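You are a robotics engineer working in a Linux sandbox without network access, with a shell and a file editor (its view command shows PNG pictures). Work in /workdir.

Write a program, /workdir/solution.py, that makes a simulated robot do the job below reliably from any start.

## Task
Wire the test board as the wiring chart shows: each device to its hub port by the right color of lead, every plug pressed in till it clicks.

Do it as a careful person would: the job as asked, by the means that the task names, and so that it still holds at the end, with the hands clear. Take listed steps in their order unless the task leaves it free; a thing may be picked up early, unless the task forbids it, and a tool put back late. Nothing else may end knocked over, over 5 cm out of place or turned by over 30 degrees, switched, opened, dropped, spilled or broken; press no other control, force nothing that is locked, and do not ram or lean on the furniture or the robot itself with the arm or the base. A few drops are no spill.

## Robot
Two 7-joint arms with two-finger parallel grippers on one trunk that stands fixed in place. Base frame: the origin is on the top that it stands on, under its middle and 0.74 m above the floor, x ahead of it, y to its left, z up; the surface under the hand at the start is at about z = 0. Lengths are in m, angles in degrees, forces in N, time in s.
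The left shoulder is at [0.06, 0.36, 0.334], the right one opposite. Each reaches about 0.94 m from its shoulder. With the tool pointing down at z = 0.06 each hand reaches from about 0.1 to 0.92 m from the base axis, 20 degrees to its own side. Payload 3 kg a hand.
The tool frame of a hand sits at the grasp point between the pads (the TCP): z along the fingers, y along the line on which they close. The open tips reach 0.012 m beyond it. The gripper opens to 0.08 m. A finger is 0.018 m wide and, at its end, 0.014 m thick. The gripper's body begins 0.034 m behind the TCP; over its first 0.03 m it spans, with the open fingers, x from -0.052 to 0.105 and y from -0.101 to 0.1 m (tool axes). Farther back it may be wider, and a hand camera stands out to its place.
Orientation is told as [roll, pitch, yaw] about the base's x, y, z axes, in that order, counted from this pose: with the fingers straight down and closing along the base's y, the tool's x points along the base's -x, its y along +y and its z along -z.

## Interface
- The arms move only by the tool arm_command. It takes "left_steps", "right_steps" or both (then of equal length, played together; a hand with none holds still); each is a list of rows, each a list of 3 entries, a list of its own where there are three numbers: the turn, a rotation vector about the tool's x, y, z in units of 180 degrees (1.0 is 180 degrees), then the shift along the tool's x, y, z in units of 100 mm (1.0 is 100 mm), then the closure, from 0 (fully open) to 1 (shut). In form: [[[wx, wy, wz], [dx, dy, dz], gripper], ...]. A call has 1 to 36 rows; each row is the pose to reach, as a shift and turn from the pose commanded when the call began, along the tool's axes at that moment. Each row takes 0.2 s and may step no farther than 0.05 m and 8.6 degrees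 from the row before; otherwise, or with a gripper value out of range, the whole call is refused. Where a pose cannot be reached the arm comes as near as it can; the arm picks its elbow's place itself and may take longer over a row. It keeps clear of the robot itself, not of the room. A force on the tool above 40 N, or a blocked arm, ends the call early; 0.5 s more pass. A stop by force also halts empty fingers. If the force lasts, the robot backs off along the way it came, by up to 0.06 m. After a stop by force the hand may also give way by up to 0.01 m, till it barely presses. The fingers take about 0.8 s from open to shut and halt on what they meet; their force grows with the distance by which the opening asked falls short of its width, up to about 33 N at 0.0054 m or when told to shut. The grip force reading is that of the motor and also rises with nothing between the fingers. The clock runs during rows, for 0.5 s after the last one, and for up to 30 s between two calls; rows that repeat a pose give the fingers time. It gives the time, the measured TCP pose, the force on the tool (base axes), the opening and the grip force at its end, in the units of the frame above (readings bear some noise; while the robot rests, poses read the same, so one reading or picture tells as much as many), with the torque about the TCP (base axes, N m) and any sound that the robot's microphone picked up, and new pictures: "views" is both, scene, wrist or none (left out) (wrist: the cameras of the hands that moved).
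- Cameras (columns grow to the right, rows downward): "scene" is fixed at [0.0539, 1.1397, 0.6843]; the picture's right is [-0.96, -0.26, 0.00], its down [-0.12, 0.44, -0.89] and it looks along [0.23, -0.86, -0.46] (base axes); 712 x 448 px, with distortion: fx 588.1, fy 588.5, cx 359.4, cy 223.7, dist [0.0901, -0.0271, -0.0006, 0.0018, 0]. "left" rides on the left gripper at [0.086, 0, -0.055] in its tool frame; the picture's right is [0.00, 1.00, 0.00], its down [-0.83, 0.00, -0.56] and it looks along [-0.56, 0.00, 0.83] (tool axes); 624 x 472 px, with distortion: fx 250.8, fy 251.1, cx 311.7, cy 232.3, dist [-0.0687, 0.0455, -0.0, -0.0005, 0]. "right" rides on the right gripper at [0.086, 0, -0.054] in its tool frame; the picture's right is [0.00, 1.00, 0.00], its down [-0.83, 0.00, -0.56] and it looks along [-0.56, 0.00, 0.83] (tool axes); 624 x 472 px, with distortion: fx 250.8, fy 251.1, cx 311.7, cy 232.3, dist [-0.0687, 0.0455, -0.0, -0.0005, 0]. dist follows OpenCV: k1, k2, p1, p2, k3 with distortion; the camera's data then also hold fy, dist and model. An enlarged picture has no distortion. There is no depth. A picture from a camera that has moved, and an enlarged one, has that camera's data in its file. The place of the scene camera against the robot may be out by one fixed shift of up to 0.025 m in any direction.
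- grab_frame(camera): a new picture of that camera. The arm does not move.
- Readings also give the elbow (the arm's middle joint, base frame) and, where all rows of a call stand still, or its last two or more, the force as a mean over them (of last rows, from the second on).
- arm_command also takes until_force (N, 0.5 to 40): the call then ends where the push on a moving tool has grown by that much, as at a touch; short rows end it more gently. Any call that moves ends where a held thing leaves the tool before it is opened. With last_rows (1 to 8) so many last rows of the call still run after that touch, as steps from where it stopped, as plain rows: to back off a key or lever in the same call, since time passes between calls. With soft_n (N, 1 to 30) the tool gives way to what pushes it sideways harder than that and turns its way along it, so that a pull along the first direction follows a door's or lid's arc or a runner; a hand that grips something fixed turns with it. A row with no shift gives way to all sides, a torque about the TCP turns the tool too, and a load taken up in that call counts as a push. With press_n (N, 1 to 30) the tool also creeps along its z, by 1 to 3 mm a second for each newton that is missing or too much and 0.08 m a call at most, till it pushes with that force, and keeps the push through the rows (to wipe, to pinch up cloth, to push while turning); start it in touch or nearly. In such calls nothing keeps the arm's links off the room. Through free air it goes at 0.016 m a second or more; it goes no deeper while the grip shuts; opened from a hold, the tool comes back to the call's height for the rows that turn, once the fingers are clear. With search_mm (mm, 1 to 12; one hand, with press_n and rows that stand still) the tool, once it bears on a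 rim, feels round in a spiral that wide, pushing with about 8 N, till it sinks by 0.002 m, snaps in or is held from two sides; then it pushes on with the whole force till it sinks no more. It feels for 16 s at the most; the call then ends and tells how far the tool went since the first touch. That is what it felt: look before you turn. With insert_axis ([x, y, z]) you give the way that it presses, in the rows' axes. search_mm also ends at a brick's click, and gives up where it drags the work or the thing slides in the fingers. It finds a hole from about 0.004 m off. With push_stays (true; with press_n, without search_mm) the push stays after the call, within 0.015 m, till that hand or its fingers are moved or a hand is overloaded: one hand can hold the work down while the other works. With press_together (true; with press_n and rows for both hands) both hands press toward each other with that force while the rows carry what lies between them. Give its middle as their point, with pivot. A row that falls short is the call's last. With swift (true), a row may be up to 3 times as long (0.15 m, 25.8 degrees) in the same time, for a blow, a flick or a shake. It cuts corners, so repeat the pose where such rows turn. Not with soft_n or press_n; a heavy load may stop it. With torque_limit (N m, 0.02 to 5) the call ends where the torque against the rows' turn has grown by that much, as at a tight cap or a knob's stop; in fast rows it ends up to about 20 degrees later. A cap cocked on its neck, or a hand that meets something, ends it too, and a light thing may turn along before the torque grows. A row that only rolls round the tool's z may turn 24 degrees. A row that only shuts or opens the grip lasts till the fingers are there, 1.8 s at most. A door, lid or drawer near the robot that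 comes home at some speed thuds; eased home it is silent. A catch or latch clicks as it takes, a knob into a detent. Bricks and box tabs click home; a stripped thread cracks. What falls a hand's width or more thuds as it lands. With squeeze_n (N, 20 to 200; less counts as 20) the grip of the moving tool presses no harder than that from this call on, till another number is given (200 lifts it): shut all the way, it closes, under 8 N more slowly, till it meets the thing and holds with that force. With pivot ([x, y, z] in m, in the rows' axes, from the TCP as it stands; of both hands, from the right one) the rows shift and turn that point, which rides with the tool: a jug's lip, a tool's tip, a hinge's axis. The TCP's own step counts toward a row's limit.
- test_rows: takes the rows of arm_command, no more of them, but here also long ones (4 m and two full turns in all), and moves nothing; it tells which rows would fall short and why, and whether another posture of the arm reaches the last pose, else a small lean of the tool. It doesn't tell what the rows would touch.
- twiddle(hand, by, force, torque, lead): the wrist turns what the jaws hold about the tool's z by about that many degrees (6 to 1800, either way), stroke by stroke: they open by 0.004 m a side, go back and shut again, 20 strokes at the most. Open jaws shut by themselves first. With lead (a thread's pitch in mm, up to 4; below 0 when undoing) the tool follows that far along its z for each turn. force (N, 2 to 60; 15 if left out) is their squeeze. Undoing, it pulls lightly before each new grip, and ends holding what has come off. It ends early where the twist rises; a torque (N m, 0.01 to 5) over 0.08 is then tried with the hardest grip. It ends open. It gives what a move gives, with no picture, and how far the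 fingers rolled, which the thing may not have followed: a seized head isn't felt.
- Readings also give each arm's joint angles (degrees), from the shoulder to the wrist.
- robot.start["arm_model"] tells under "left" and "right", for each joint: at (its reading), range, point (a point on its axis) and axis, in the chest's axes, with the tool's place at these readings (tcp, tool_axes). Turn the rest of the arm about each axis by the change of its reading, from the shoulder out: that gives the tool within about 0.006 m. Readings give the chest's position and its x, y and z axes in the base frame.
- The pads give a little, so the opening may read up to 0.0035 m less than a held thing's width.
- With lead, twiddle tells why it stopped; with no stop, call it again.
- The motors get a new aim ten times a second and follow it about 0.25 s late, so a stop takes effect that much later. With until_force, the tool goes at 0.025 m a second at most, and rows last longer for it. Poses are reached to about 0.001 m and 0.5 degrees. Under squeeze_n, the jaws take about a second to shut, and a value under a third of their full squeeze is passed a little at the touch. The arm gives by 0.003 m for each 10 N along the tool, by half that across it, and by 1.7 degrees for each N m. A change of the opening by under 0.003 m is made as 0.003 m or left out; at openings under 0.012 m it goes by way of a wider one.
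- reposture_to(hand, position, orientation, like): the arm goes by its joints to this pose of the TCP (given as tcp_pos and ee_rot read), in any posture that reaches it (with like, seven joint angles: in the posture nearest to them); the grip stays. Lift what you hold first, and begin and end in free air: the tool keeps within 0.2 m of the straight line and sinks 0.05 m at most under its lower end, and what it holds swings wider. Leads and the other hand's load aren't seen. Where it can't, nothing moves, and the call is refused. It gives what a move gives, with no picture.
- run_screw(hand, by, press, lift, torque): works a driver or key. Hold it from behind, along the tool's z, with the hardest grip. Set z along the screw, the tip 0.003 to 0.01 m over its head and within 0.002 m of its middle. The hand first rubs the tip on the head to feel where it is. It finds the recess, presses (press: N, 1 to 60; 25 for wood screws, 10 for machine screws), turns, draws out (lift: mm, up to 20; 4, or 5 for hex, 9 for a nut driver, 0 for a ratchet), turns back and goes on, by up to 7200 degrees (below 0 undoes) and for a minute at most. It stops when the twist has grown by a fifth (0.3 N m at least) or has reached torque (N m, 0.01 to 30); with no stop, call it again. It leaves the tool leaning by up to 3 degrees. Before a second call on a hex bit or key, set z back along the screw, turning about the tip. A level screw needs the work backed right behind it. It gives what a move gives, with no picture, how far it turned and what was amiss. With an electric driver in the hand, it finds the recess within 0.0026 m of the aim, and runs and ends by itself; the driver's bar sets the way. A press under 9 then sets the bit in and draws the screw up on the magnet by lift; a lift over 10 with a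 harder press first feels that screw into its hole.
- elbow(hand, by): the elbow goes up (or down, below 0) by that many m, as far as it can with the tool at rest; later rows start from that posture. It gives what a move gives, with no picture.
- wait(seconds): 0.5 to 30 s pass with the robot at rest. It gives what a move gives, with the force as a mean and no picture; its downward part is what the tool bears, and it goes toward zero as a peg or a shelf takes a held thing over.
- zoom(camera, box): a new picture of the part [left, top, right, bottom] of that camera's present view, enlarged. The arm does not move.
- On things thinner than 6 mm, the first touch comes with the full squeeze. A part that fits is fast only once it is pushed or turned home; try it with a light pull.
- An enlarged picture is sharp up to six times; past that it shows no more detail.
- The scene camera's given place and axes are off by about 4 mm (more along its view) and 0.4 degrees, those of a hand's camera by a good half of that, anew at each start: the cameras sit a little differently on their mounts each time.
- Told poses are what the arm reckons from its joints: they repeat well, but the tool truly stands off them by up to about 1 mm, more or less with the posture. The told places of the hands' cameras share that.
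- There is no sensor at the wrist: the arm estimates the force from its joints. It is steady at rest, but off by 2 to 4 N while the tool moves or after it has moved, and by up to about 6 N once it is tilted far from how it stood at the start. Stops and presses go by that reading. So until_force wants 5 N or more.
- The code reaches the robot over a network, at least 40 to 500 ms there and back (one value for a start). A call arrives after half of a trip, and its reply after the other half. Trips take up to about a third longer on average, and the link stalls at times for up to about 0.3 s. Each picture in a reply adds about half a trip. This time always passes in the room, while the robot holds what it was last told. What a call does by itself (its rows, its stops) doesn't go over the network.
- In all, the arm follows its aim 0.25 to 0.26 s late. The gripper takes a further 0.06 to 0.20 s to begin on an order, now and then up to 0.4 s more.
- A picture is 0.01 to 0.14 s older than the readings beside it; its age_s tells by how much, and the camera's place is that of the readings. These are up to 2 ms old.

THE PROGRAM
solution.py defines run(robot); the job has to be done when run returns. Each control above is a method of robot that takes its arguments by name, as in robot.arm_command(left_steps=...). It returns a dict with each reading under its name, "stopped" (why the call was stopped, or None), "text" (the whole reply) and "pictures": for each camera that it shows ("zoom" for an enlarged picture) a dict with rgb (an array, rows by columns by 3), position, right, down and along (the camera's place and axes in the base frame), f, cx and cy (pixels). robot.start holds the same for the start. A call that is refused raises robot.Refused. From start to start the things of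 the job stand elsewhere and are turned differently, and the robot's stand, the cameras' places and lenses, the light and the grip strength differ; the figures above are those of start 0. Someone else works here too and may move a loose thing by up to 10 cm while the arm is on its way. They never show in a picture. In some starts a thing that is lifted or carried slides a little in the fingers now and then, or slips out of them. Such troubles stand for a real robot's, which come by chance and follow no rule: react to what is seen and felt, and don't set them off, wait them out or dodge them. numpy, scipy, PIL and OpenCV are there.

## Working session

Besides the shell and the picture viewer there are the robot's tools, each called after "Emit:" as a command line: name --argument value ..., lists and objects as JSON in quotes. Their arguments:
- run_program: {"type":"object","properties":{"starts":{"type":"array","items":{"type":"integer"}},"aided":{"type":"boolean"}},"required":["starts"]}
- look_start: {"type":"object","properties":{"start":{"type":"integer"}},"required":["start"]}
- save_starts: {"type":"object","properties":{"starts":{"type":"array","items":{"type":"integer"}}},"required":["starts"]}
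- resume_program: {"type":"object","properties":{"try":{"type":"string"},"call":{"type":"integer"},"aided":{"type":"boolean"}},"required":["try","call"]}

Start 0 reads:
time: 0.0
left_tcp_pos: [0.495, 0.3102, 0.2887]
left_ee_rot: [-0.1, 0.0, 0.0]
left_force: [0.0, 0.0, 0.0]
left_wrist_torque: [0.0, 0.0, 0.0]
left_finger_gap: 0.0801
left_gripper_force: 0.1
left_joint angles: [3.8, -15.8, 2.6, 142.8, 1.0, 53.0, 5.8]
left_elbow: [0.0529, 0.3572, 0.6611]
right_tcp_pos: [0.5485, -0.1115, 0.3095]
right_ee_rot: [0.0, 0.0, 0.0]
right_force: [0.0, 0.0, 0.0]
right_wrist_torque: [0.0, 0.0, 0.0]
right_finger_gap: 0.0801
right_gripper_force: 0.1
right_joint angles: [21.7, 1.4, 5.3, 120.3, -0.1, 58.3, 27.0]
right_elbow: [0.14, -0.3201, 0.648]
chest position: [0.0001, 0.0, 0.3341]
chest axes: [[1.0, 0.0, 0.0], [0.0, 1.0, 0.0], [0.0, 0.0, 1.0]]
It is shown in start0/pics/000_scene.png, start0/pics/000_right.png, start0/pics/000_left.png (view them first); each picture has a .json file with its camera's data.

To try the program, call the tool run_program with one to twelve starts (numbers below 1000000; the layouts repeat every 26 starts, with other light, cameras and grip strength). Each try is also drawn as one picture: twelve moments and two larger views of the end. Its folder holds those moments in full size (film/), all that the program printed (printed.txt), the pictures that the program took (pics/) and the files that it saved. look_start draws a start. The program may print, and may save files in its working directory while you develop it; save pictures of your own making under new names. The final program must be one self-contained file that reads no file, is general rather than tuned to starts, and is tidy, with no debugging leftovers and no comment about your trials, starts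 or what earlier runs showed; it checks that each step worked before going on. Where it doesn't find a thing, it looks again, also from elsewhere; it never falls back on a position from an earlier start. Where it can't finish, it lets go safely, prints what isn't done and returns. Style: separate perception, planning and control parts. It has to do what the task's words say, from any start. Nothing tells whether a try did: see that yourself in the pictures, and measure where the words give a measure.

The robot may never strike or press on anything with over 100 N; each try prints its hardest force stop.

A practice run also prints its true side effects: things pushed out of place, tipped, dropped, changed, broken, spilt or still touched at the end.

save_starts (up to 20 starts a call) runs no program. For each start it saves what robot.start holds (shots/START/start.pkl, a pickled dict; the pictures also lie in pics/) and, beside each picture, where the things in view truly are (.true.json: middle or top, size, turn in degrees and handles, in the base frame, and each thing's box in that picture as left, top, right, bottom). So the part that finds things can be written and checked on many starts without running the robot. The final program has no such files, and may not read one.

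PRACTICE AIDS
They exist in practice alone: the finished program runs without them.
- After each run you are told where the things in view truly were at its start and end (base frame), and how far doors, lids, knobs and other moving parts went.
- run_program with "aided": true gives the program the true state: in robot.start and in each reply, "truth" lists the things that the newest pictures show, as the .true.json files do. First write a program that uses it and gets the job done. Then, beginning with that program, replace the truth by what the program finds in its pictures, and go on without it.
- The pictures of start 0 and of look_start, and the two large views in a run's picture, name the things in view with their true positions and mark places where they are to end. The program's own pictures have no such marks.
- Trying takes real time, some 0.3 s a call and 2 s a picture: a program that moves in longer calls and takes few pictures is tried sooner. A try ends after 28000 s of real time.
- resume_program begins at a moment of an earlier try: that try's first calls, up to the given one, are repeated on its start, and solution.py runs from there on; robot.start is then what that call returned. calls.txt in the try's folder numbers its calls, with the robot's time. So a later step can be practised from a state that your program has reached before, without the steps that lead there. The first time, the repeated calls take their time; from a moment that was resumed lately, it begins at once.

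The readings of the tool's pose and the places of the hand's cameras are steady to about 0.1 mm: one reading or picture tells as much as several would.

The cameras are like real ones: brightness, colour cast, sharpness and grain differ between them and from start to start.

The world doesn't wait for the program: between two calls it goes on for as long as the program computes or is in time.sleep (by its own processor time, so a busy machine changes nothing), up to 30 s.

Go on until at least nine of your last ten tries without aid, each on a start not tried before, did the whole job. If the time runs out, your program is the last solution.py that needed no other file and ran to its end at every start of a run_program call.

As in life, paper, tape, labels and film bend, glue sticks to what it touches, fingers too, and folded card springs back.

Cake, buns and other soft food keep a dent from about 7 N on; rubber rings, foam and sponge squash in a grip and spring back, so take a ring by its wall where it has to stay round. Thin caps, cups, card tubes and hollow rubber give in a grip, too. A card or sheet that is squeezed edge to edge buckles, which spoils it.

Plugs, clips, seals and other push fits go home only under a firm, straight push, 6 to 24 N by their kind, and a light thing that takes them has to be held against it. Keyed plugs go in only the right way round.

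```bash
cd /workdir; ls -laR . | head -50; cat start0/pics/*.json; nproc; free -g; python3 -c "import cv2, numpy, scipy; print(cv2.__version__, numpy.__version__, scipy.__version__)"; pip list 2>/dev/null
```

```text
.:
total 16
drwxr-xr-x  4 agent agent 4096 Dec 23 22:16 .
drwxr-xr-x 22 root  root  4096 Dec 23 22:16 ..
drwxr-xr-x  2 agent agent 4096 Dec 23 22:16 pics
drwxr-xr-x  3 agent agent 4096 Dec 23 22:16 start0

./pics:
total 8
drwxr-xr-x 2 agent agent 4096 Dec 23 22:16 .
drwxr-xr-x 4 agent agent 4096 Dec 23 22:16 ..

./start0:
total 12
drwxr-xr-x 3 agent agent 4096 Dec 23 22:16 .
drwxr-xr-x 4 agent agent 4096 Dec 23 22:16 ..
drwxr-xr-x 2 agent agent 4096 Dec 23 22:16 pics

./start0/pics:
total 1232
drwxr-xr-x 2 agent agent   4096 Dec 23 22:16 .
drwxr-xr-x 3 agent agent   4096 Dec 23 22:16 ..
-rw-r--r-- 1 agent agent    273 Jan  1  1970 000_left.json
-rw-r--r-- 1 agent agent 351196 Jan  1  1970 000_left.png
-rw-r--r-- 1 agent agent    275 Jan  1  1970 000_right.json
-rw-r--r-- 1 agent agent 419474 Jan  1  1970 000_right.png
-rw-r--r-- 1 agent agent    278 Jan  1  1970 000_scene.json
-rw-r--r-- 1 agent agent 465157 Jan  1  1970 000_scene.png
{"position": [0.4097, 0.3106, 0.3441], "right": [0.0002, 1.0, -0.0028], "down": [0.8269, 0.0014, 0.5623], "along": [0.5624, -0.0023, -0.8269], "f": 250.8, "cx": 311.7, "cy": 232.3, "fy": 251.1, "dist": [-0.0687, 0.0455, -0.0, -0.0005, 0], "model": "radial", "age_s": 0.033}{"position": [0.4632, -0.1113, 0.3643], "right": [0.0004, 1.0, -0.0004], "down": [0.8269, -0.0001, 0.5623], "along": [0.5623, -0.0006, -0.8269], "f": 250.8, "cx": 311.7, "cy": 232.3, "fy": 251.1, "dist": [-0.0687, 0.0455, -0.0, -0.0005, 0], "model": "radial", "age_s": 0.038}{"position": [0.0539, 1.1397, 0.6843], "right": [-0.9647, -0.2635, 0.0], "down": [-0.1213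, 0.4441, -0.8877], "along": [0.2339, -0.8563, -0.4604], "f": 588.1, "cx": 359.4, "cy": 223.7, "fy": 588.5, "dist": [0.0901, -0.0271, -0.0006, 0.0018, 0], "model": "radial", "age_s": 0.044}2
               total        used        free      shared  buff/cache   available
Mem:               3           0           3           0           0           3
Swap:              0           0           0
4.12.0 2.3.5 1.16.1
```

View /workdir/start0/pics/000_scene.png

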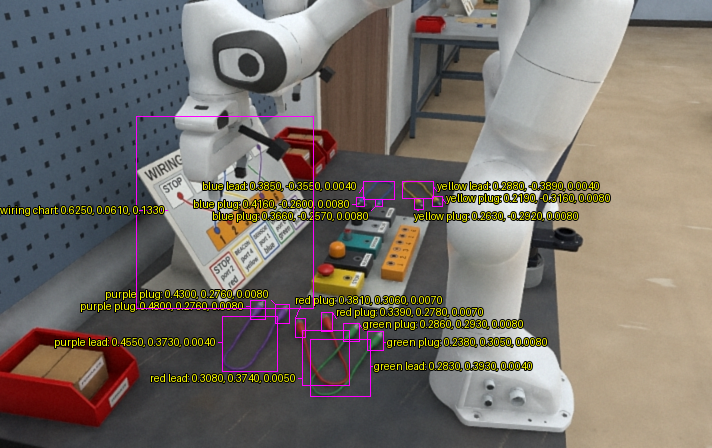

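View /workdir/start0/pics/000_right.png

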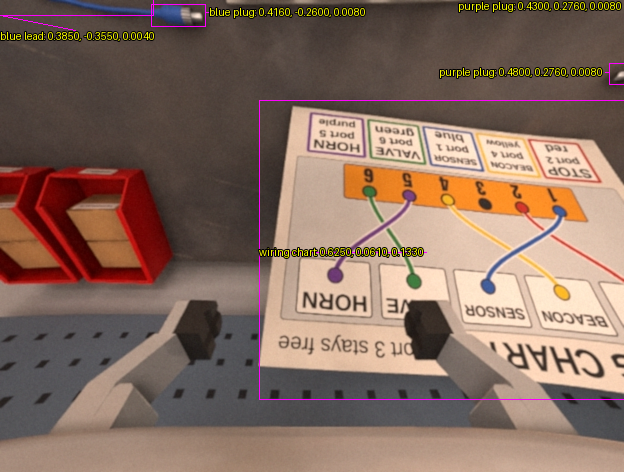

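View /workdir/start0/pics/000_left.png

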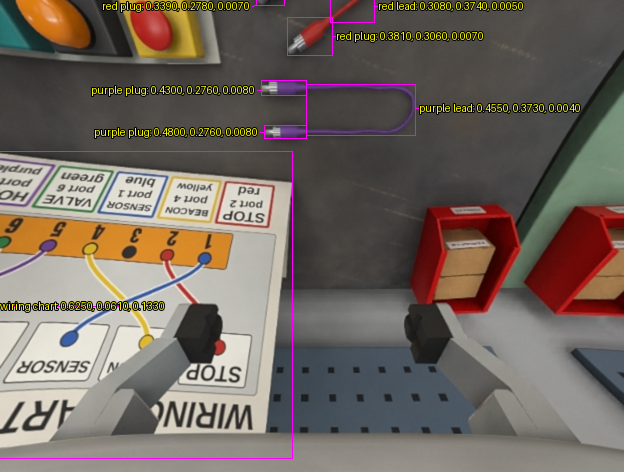

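Emit:
save_starts --starts '[0,1,2,3,4,5,6,7,8,9,10,11,12]'

```text
shots/0: start.pkl, pics/000_scene.true.json, pics/000_right.true.json, pics/000_left.true.json
shots/1: start.pkl, pics/000_scene.true.json, pics/000_right.true.json, pics/000_left.true.json
shots/2: start.pkl, pics/000_scene.true.json, pics/000_right.true.json, pics/000_left.true.json
shots/3: start.pkl, pics/000_scene.true.json, pics/000_right.true.json, pics/000_left.true.json
shots/4: start.pkl, pics/000_scene.true.json, pics/000_right.true.json, pics/000_left.true.json
shots/5: start.pkl, pics/000_scene.true.json, pics/000_right.true.json, pics/000_left.true.json
shots/6: start.pkl, pics/000_scene.true.json, pics/000_right.true.json, pics/000_left.true.json
shots/7: start.pkl, pics/000_scene.true.json, pics/000_right.true.json, pics/000_left.true.json
shots/8: start.pkl, pics/000_scene.true.json, pics/000_right.true.json, pics/000_left.true.json
shots/9: start.pkl, pics/000_scene.true.json, pics/000_right.true.json, pics/000_left.true.json
shots/10: start.pkl, pics/000_scene.true.json, pics/000_right.true.json, pics/000_left.true.json
shots/11: start.pkl, pics/000_scene.true.json, pics/000_right.true.json, pics/000_left.true.json
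shots/12: start.pkl, pics/000_scene.true.json, pics/000_right.true.json, pics/000_left.true.json
```

```bash
cd /workdir; ls -R shots/0; cat shots/0/pics/000_scene.true.json; echo; python3 -c "
import pickle
s=pickle.load(open('shots/0/start.pkl','rb'))
for k,v in s.items():
    if k=='pictures':
        for c,p in v.items(): print(c,{a:(b if a!='rgb' else b.shape) for a,b in p.items()})
    else: print(k,':',v)
"
```

```text
shots/0:
pics
start.pkl

shots/0/pics:
000_left.json
000_left.png
000_left.true.json
000_right.json
000_right.png
000_right.true.json
000_scene.json
000_scene.png
000_scene.true.json
{"time_s": 0.0, "things": [{"name": "red lead", "centre": [0.308, 0.374, 0.005], "corners": [[0.262, 0.411, 0.003], [0.325, 0.298, 0.007], [0.368, 0.327, 0.007], [0.288, 0.431, 0.006]], "top_z": 0.008, "box": [302, 330, 349, 385]}, {"name": "red plug", "centre": [0.339, 0.278, 0.007], "size": [0.015, 0.015, 0.053], "yaw": 33.0, "tilt": 90, "foot_top_z": [-0.001, 0.016], "box": [321, 312, 332, 331]}, {"name": "red plug", "centre": [0.381, 0.306, 0.007], "size": [0.015, 0.015, 0.053], "yaw": 31.0, "tilt": 90, "foot_top_z": [-0.002, 0.016], "box": [295, 318, 305, 337]}, {"name": "yellow lead", "centre": [0.288, -0.389, 0.004], "corners": [[0.231, -0.338, 0.008], [0.295, -0.443, 0.002], [0.329, -0.429, 0.002], [0.275, -0.314, 0.008]], "top_z": 0.008, "box": [402, 181, 433, 198]}, {"name": "yellow plug", "centre": [0.219, -0.316, 0.008], "size": [0.015, 0.015, 0.053], "yaw": 29.0, "tilt": 90, "foot_top_z": [0.0, 0.015], "box": [432, 196, 442, 206]}, {"name": "yellow plug", "centre": [0.263, -0.292, 0.008], "size": [0.015, 0.015, 0.053], "yaw": -151.0, "tilt": 90, "foot_top_z": [0.0, 0.015], "box": [414, 198, 423, 209]}, {"name": "blue lead", "centre": [0.385, -0.355, 0.004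], "corners": [[0.361, -0.407, 0.002], [0.4, -0.411, 0.002], [0.415, -0.284, 0.008], [0.365, -0.282, 0.008]], "top_z": 0.008, "box": [363, 181, 394, 199]}, {"name": "blue plug", "centre": [0.366, -0.257, 0.008], "size": [0.015, 0.015, 0.053], "yaw": 176.0, "tilt": 90, "foot_top_z": [0.0, 0.015], "box": [375, 199, 382, 206]}, {"name": "blue plug", "centre": [0.416, -0.26, 0.008], "size": [0.015, 0.015, 0.053], "yaw": -3.0, "tilt": 90, "foot_top_z": [0.0, 0.015], "box": [356, 197, 364, 206]}, {"name": "green lead", "centre": [0.283, 0.393, 0.004], "corners": [[0.243, 0.329, 0.008], [0.29, 0.317, 0.008], [0.314, 0.438, 0.002], [0.28, 0.451, 0.002]], "top_z": 0.008, "box": [310, 339, 370, 396]}, {"name": "green plug", "centre": [0.238, 0.305, 0.008], "size": [0.015, 0.015, 0.053], "yaw": 168.0, "tilt": 90, "foot_top_z": [0.0, 0.015], "box": [367, 331, 383, 350]}, {"name": "green plug", "centre": [0.286, 0.293, 0.008], "size": [0.015, 0.015, 0.053], "yaw": -9.0, "tilt": 90, "foot_top_z": [0.0, 0.015], "box": [343, 323, 359, 341]}, {"name": "purple lead", "centre": [0.455, 0.373, 0.004], "corners": [[0.436, 0.429, 0.002], [0.43, 0.3, 0.008], [0.48, 0.3, 0.008], [0.473, 0.428, 0.002]], "top_z": 0.008, "box": [222, 316, 277, 371]}, {"name": "purple plug", "centre": [0.43, 0.276, 0.008], "size": [0.015, 0.015, 0.053], "yaw": 0.0, "tilt": 90, "foot_top_z": [0.0, 0.015], "box": [275, 304, 289, 323]}, {"name": "purple plug", "centre": [0.48, 0.276, 0.008], "size": [0.015, 0.015, 0.053], "yaw": 180.0, "tilt": 90, "foot_top_z": [0.0, 0.015], "box": [250, 300, 265, 319]}, {"name": "wiring chart", "centre": [0.625, 0.061, 0.133], "size": [0.42, 0.193, 0.265], "yaw": -96.0, "tilt": 0, "foot_top_z": [0.0, 0.265], "box": [136, 116, 313, 308]}]}
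stopped : None
text : time: 0.0
left_tcp_pos: [0.495, 0.3102, 0.2887]
left_ee_rot: [-0.1, 0.0, 0.0]
left_force: [0.0, 0.0, 0.0]
left_wrist_torque: [0.0, 0.0, 0.0]
left_finger_gap: 0.0801
left_gripper_force: 0.1
left_joint angles: [3.8, -15.8, 2.6, 142.8, 1.0, 53.0, 5.8]
left_elbow: [0.0529, 0.3572, 0.6611]
right_tcp_pos: [0.5485, -0.1115, 0.3095]
right_ee_rot: [0.0, 0.0, 0.0]
right_force: [0.0, 0.0, 0.0]
right_wrist_torque: [0.0, 0.0, 0.0]
right_finger_gap: 0.0801
right_gripper_force: 0.1
right_joint angles: [21.7, 1.4, 5.3, 120.3, -0.1, 58.3, 27.0]
right_elbow: [0.14, -0.3201, 0.648]
chest position: [0.0001, 0.0, 0.3341]
chest axes: [[1.0, 0.0, 0.0], [0.0, 1.0, 0.0], [0.0, 0.0, 1.0]]
time : 0.0
left_tcp_pos : [0.495, 0.3102, 0.2887]
left_ee_rot : [-0.1, 0.0, 0.0]
left_force : [0.0, 0.0, 0.0]
left_wrist_torque : [0.0, 0.0, 0.0]
left_finger_gap : 0.0801
left_gripper_force : 0.1
left_joint angles : [3.8, -15.8, 2.6, 142.8, 1.0, 53.0, 5.8]
left_elbow : [0.0529, 0.3572, 0.6611]
right_tcp_pos : [0.5485, -0.1115, 0.3095]
right_ee_rot : [0.0, 0.0, 0.0]
right_force : [0.0, 0.0, 0.0]
right_wrist_torque : [0.0, 0.0, 0.0]
right_finger_gap : 0.0801
right_gripper_force : 0.1
right_joint angles : [21.7, 1.4, 5.3, 120.3, -0.1, 58.3, 27.0]
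right_elbow : [0.14, -0.3201, 0.648]
chest position : [0.0001, 0.0, 0.3341]
chest axes : [[1.0, 0.0, 0.0], [0.0, 1.0, 0.0], [0.0, 0.0, 1.0]]
scene {'position': array([0.0539, 1.1397, 0.6843]), 'right': array([-0.9647, -0.2635,  0.    ]), 'down': array([-0.1213,  0.4441, -0.8877]), 'along': array([ 0.2339, -0.8563, -0.4604]), 'f': 588.1, 'cx': 359.4, 'cy': 223.7, 'fy': 588.5, 'dist': array([ 0.0901, -0.0271, -0.0006,  0.0018,  0.    ]), 'model': 'radial', 'age_s': 0.044, 'rgb': (448, 712, 3)}
right {'position': array([ 0.4632, -0.1113,  0.3643]), 'right': array([ 4.e-04,  1.e+00, -4.e-04]), 'down': array([ 8.269e-01, -1.000e-04,  5.623e-01]), 'along': array([ 5.623e-01, -6.000e-04, -8.269e-01]), 'f': 250.8, 'cx': 311.7, 'cy': 232.3, 'fy': 251.1, 'dist': array([-0.0687,  0.0455, -0.    , -0.0005,  0.    ]), 'model': 'radial', 'age_s': 0.038, 'rgb': (472, 624, 3)}
left {'position': array([0.4097, 0.3106, 0.3441]), 'right': array([ 2.0e-04,  1.0e+00, -2.8e-03]), 'down': array([0.8269, 0.0014, 0.5623]), 'along': array([ 0.5624, -0.0023, -0.8269]), 'f': 250.8, 'cx': 311.7, 'cy': 232.3, 'fy': 251.1, 'dist': array([-0.0687,  0.0455, -0.    , -0.0005,  0.    ]), 'model': 'radial', 'age_s': 0.033, 'rgb': (472, 624, 3)}
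arm_model : {'left': {'at': [3.81, -15.84, 2.65, 142.78, 1.04, 53.04, 5.76], 'range': [[-164.0, 164.0], [-99.0, 99.0], [-164.0, 164.0], [6.0, 174.0], [-164.0, 164.0], [-33.0, 179.0], [-209.0, 119.0]], 'point': [[0.06, 0.36, 0.0], [0.06, 0.36, 0.0], [-0.0261, 0.3657, 0.304], [0.0528, 0.3567, 0.3265], [0.4073, 0.3193, 0.1616], [0.4073, 0.3193, 0.1616], [0.4949, 0.3103, 0.0546]], 'axis': [[0.0, 0.0, -1.0], [0.0664, 0.9978, 0.0], [0.2723, -0.0181, -0.962], [0.1107, 0.9938, 0.0126], [-0.795, 0.0809, 0.6011], [0.0998, 0.995, -0.0019], [0.0, 0.0019, 1.0]], 'slides': [False, False, False, False, False, False, False], 'tcp': [0.4949, 0.3101, -0.0454], 'tool_axes': [[-1.0, -0.0006, 0.0], [-0.0006, 1.0, -0.0019], [0.0, -0.0019, -1.0]]}, 'right': {'at': [21.72, 1.36, 5.29, 120.33, -0.14, 58.3, 27.05], 'range': [[-164.0, 164.0], [-99.0, 99.0], [-164.0, 164.0], [6.0, 174.0], [-164.0, 164.0], [-33.0, 179.0], [-209.0, 119.0]], 'point': [[0.06, -0.36, 0.0], [0.06, -0.36, 0.0], [0.067, -0.3572, 0.3159], [0.1405, -0.3198, 0.314], [0.4701, -0.1515, 0.1825], [0.4701, -0.1515, 0.1825], [0.5484, -0.1114, 0.0755]], 'axis': [[0.0, 0.0, 1.0], [-0.37, 0.929, 0.0], [0.0221, 0.0088, 0.9997], [-0.454, 0.891, 0.0022], [0.7576, 0.3874, -0.5253], [-0.4551, 0.8904, 0.0002], [0.0001, 0.0003, -1.0]], 'slides': [False, False, False, False, False, False, False], 'tcp': [0.5485, -0.1114, -0.0245], 'tool_axes': [[-1.0, -0.0005, -0.0001], [-0.0005, 1.0, 0.0003], [0.0001, 0.0003, -1.0]]}}
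```

Emit:
save_starts --starts '[13,14,15,16,17,18,19,20,21,22,23,24,25]'

```text
shots/13: start.pkl, pics/000_scene.true.json, pics/000_right.true.json, pics/000_left.true.json
shots/14: start.pkl, pics/000_scene.true.json, pics/000_right.true.json, pics/000_left.true.json
shots/15: start.pkl, pics/000_scene.true.json, pics/000_right.true.json, pics/000_left.true.json
shots/16: start.pkl, pics/000_scene.true.json, pics/000_right.true.json, pics/000_left.true.json
shots/17: start.pkl, pics/000_scene.true.json, pics/000_right.true.json, pics/000_left.true.json
shots/18: start.pkl, pics/000_scene.true.json, pics/000_right.true.json, pics/000_left.true.json
shots/19: start.pkl, pics/000_scene.true.json, pics/000_right.true.json, pics/000_left.true.json
shots/20: start.pkl, pics/000_scene.true.json, pics/000_right.true.json, pics/000_left.true.json
shots/21: start.pkl, pics/000_scene.true.json, pics/000_right.true.json, pics/000_left.true.json
shots/22: start.pkl, pics/000_scene.true.json, pics/000_right.true.json, pics/000_left.true.json
shots/23: start.pkl, pics/000_scene.true.json, pics/000_right.true.json, pics/000_left.true.json
shots/24: start.pkl, pics/000_scene.true.json, pics/000_right.true.json, pics/000_left.true.json
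shots/25: start.pkl, pics/000_scene.true.json, pics/000_right.true.json, pics/000_left.true.json
```

```bash
cd /workdir; mkdir -p view; python3 -c "
import pickle, numpy as np, cv2
for g,(a,b) in enumerate([(0,4),(4,8),(8,12)]):
    rows=[]
    for i in range(a,b):
        s=pickle.load(open(f'shots/{i}/start.pkl','rb'))
        ims=[s[c]['rgb'] if c in s else s['pictures'][c]['rgb'] for c in ['scene','left','right']]
        ims=[cv2.resize(im,(int(im.shape[1]*448/im.shape[0]),448)) for im in ims]
        r=np.hstack(ims); r=cv2.resize(r,(1900,448)); rows.append(r)
    cv2.imwrite(f'view/m{g}.png',np.vstack(rows)[:,:,::-1])
"
```

```text
(no output)
```

View /workdir/view/m0.png

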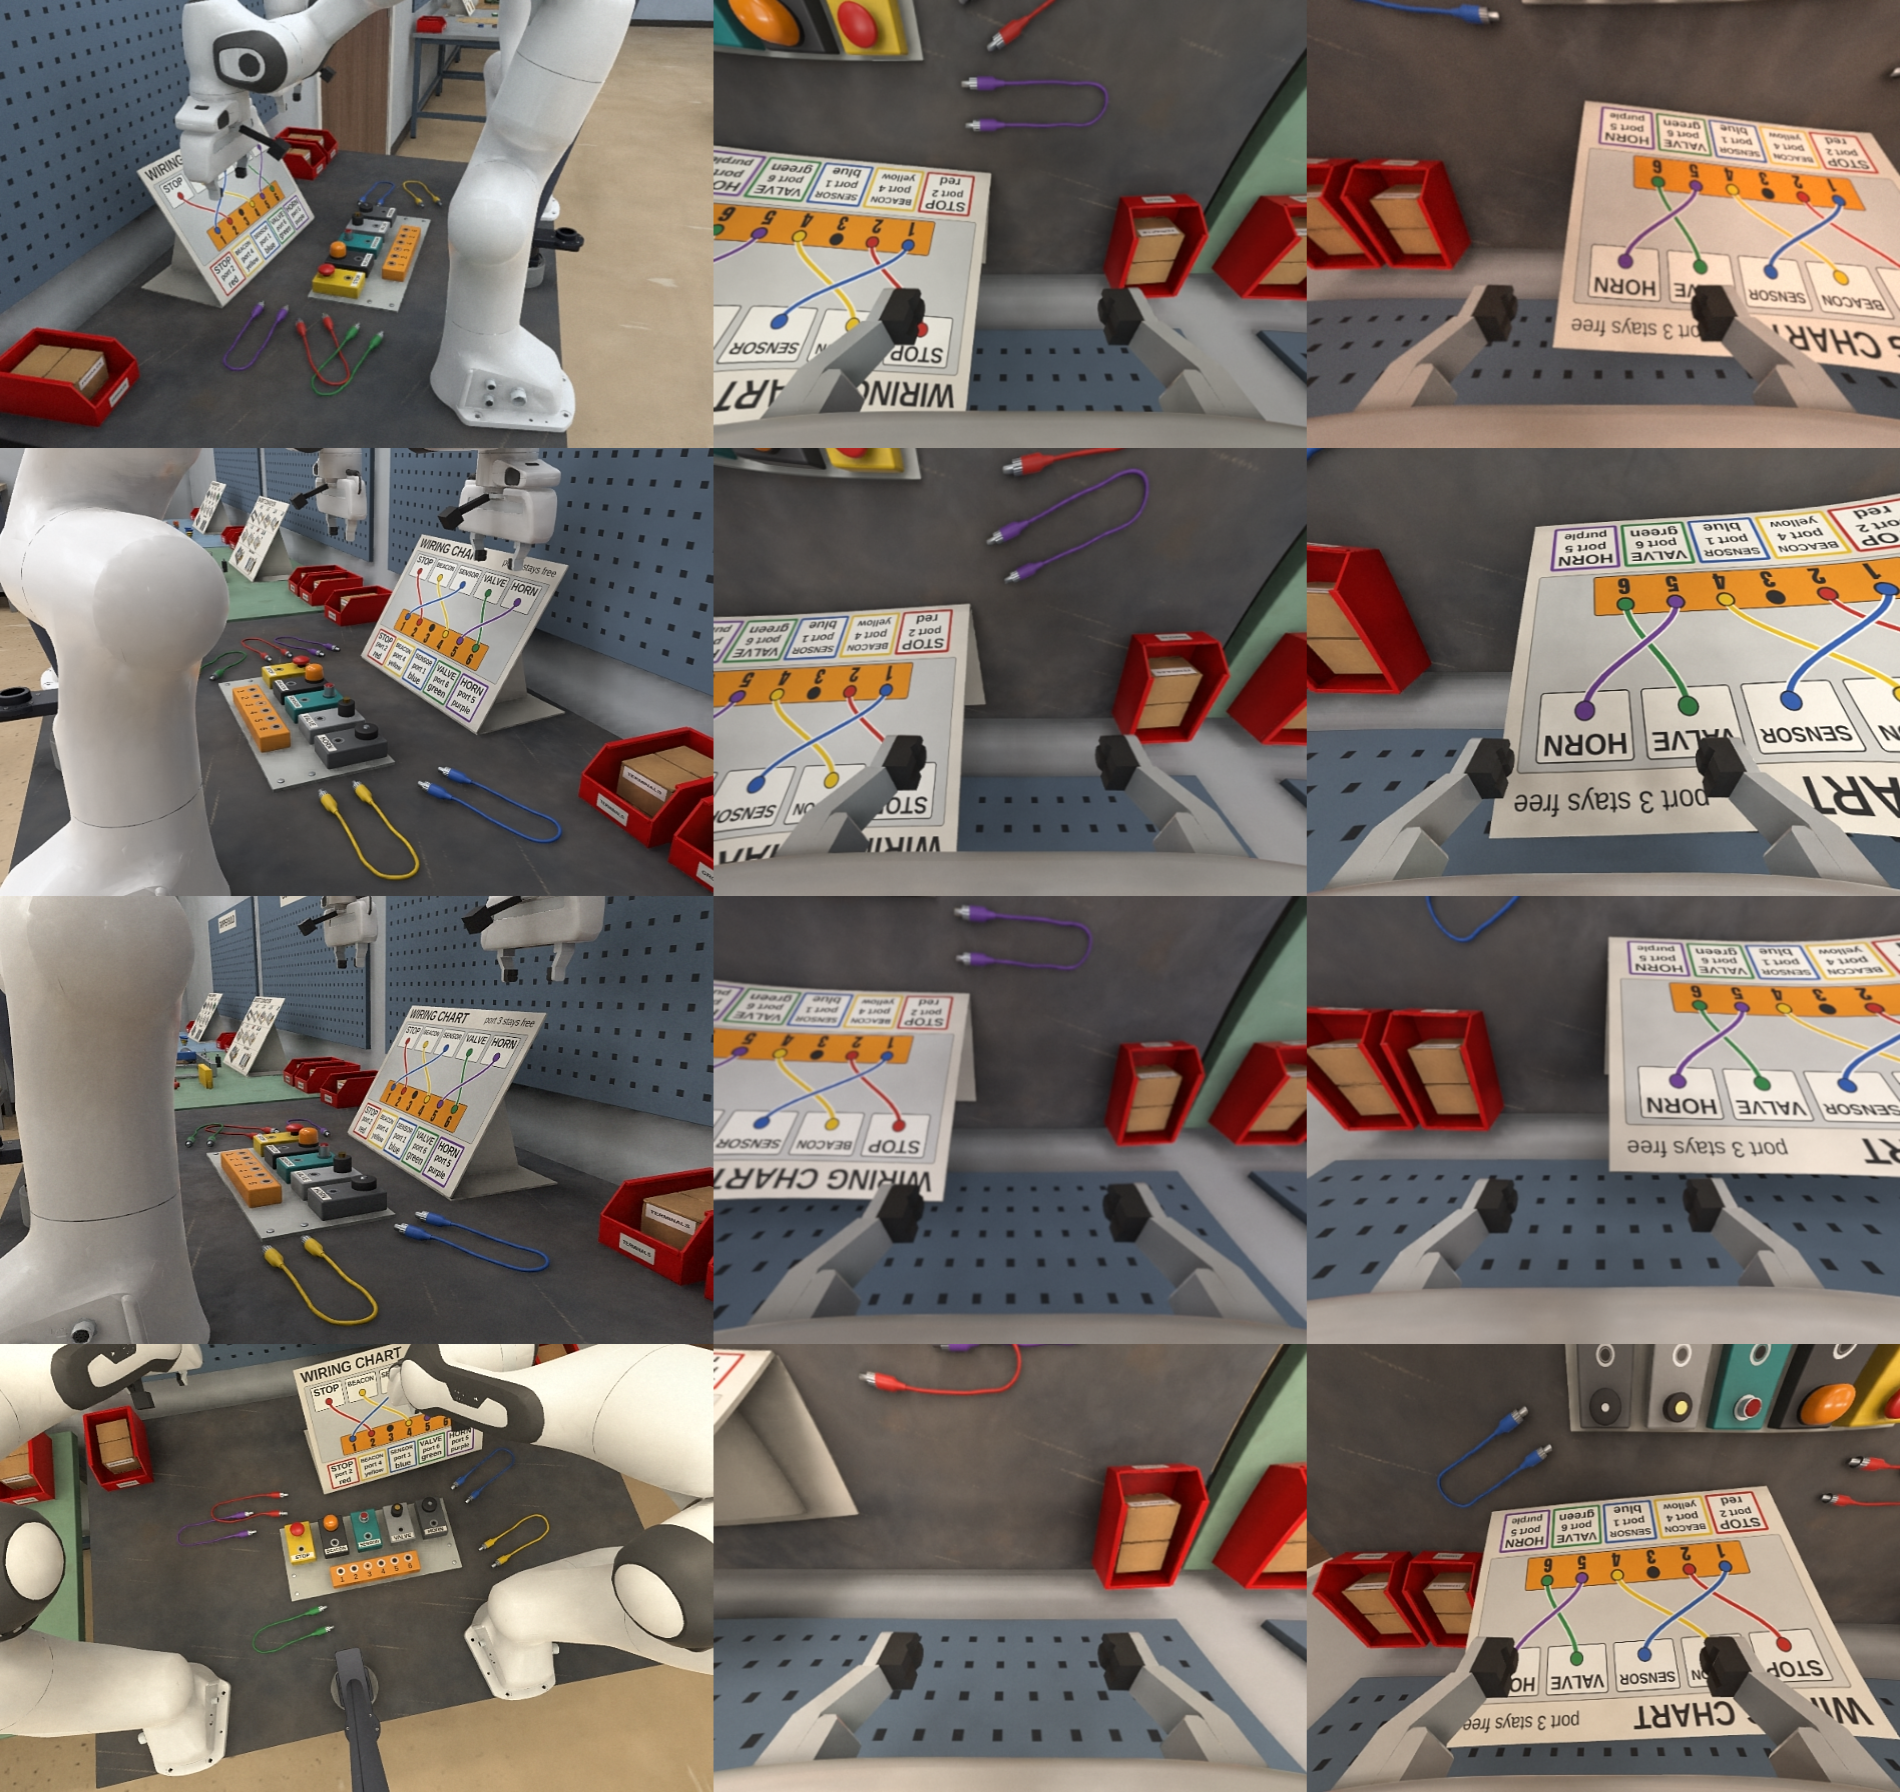

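View /workdir/view/m1.png

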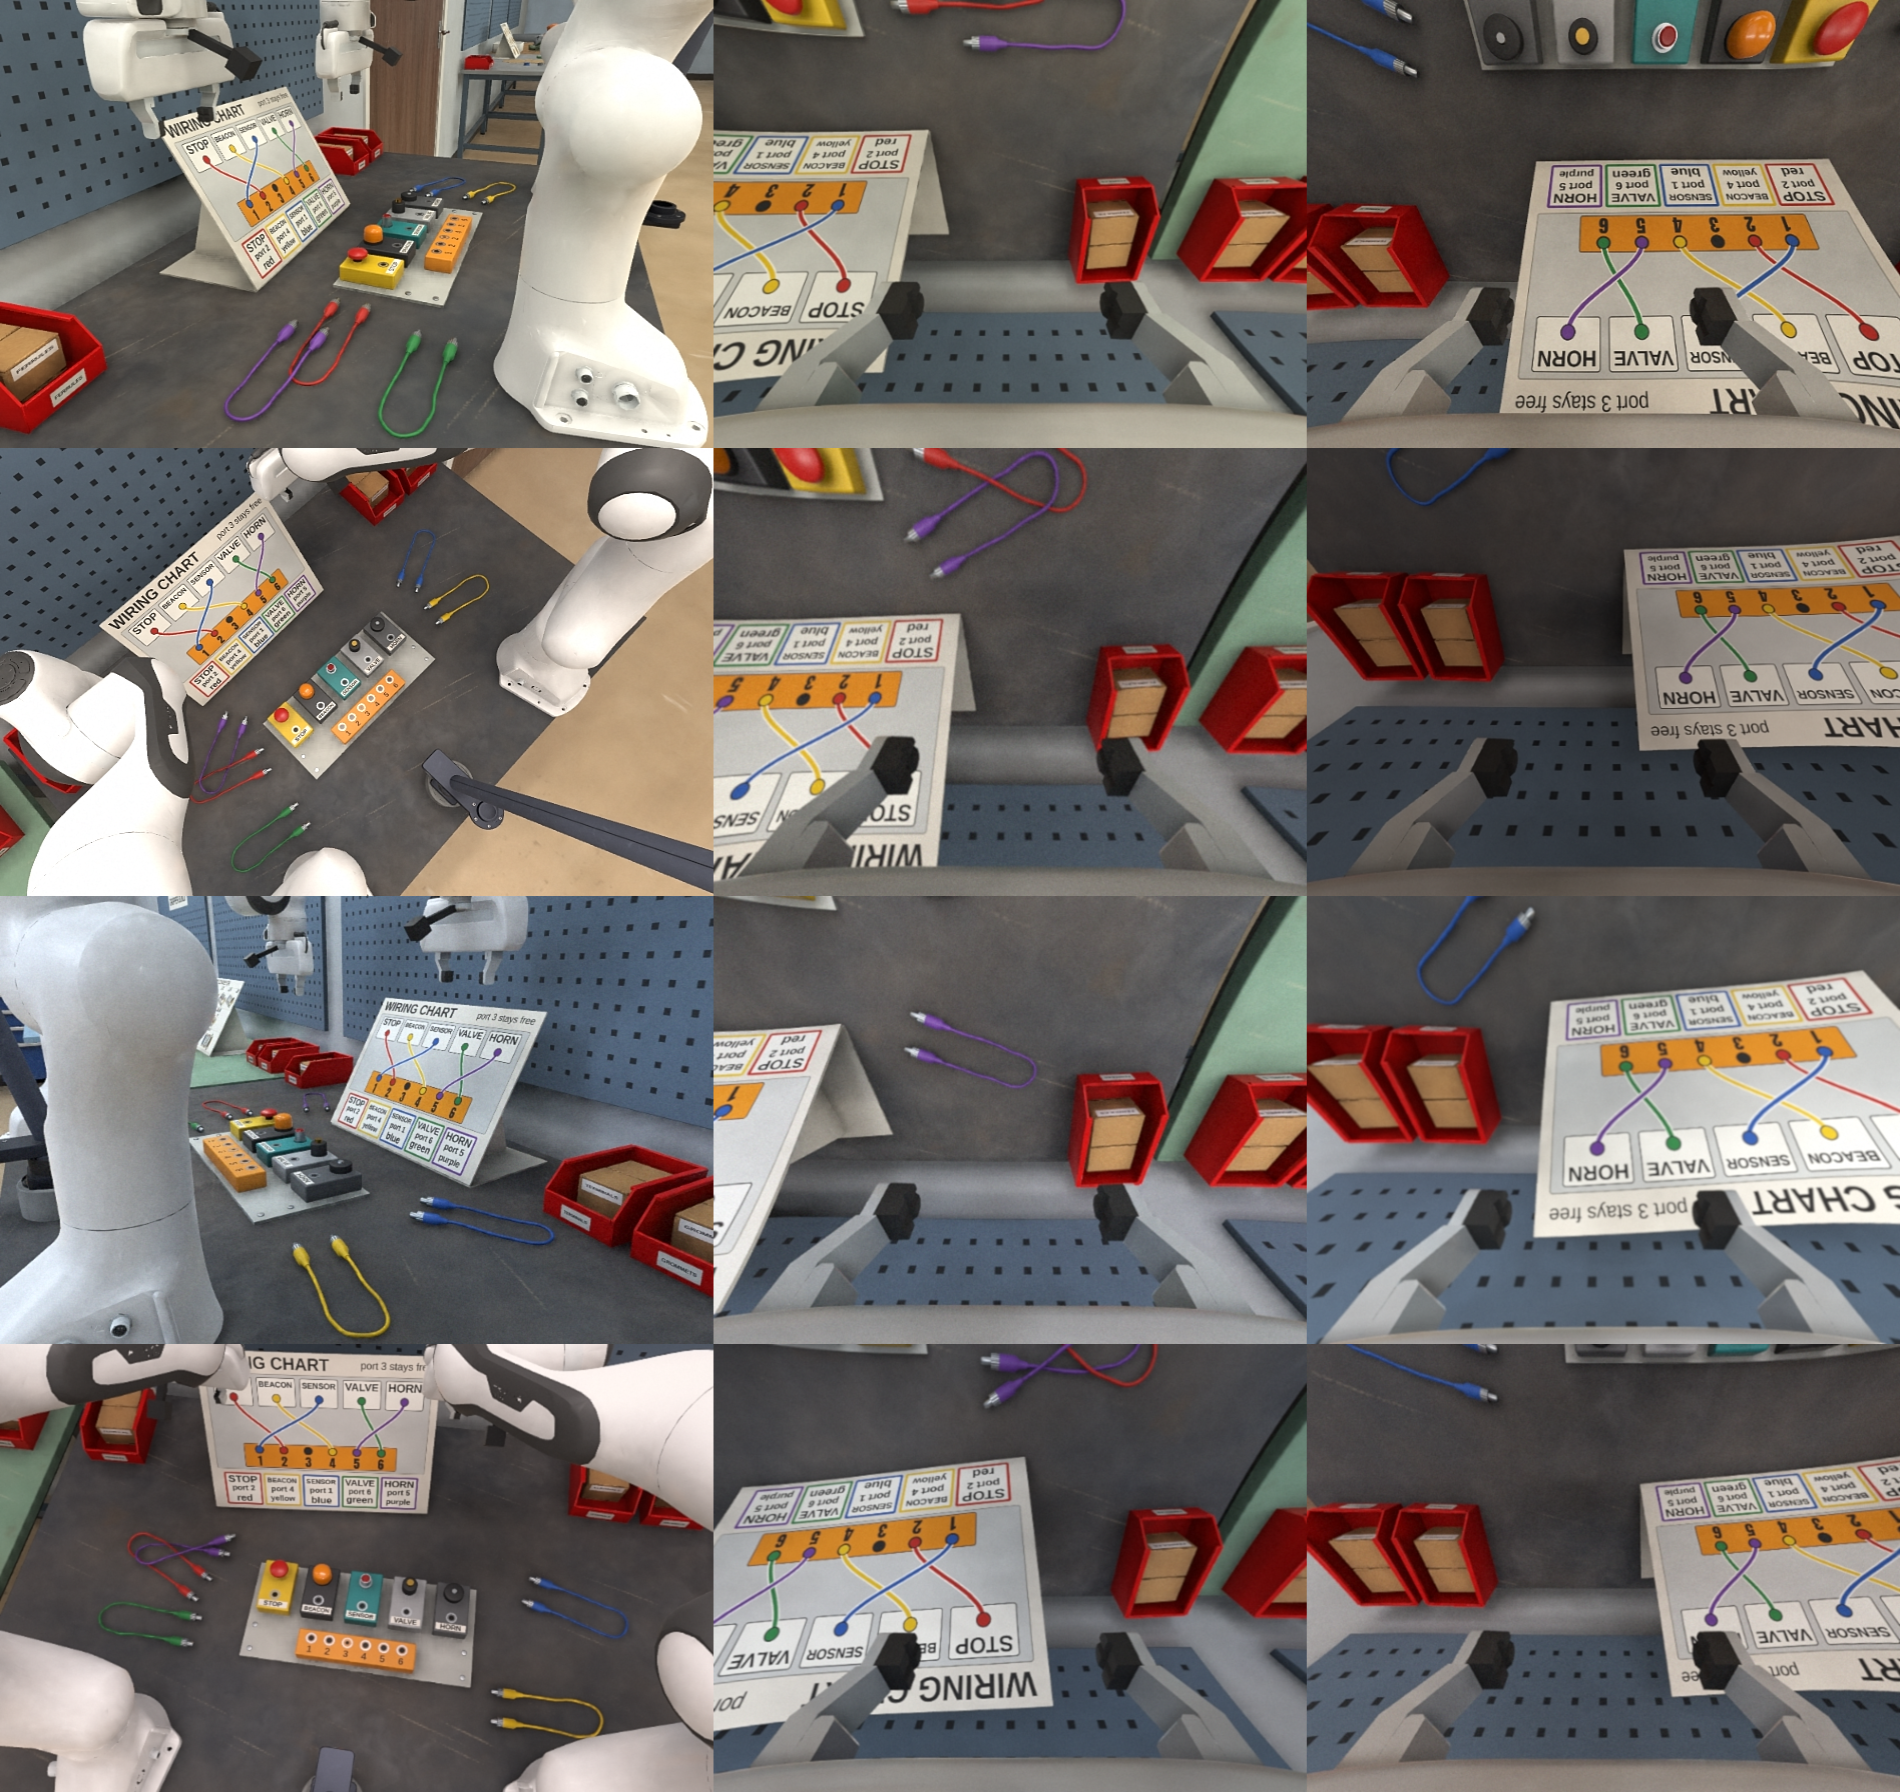

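```bash
cd /workdir; python3 -c "
import pickle, json, numpy as np
for i in range(26):
    s=pickle.load(open(f'shots/{i}/start.pkl','rb'))
    th={}
    for c in ['scene','left','right']:
        for t in json.load(open(f'shots/{i}/pics/000_{c}.true.json'))['things']:
            th[(t['name'],tuple(t['centre']))]=t
    print(i, 'L',s['left_tcp_pos'],'R',s['right_tcp_pos'],'chest',s['chest position'],'cam',s['scene']['position'])
    out=[]
    for (n,c),t in sorted(th.items()):
        if 'plug' in n: out.append('%s(%.2f,%.2f)'%(n[:2],c[0],c[1]))
        elif 'lead' not in n: out.append('%s %s %s %s'%(n,c,t.get('yaw'),t.get('size')))
    print('   ',' '.join(out))
"
```

```text
Traceback (most recent call last):
  File "<string>", line 9, in <module>
    print(i, 'L',s['left_tcp_pos'],'R',s['right_tcp_pos'],'chest',s['chest position'],'cam',s['scene']['position'])
                                                                                            ~^^^^^^^^^
KeyError: 'scene'
```

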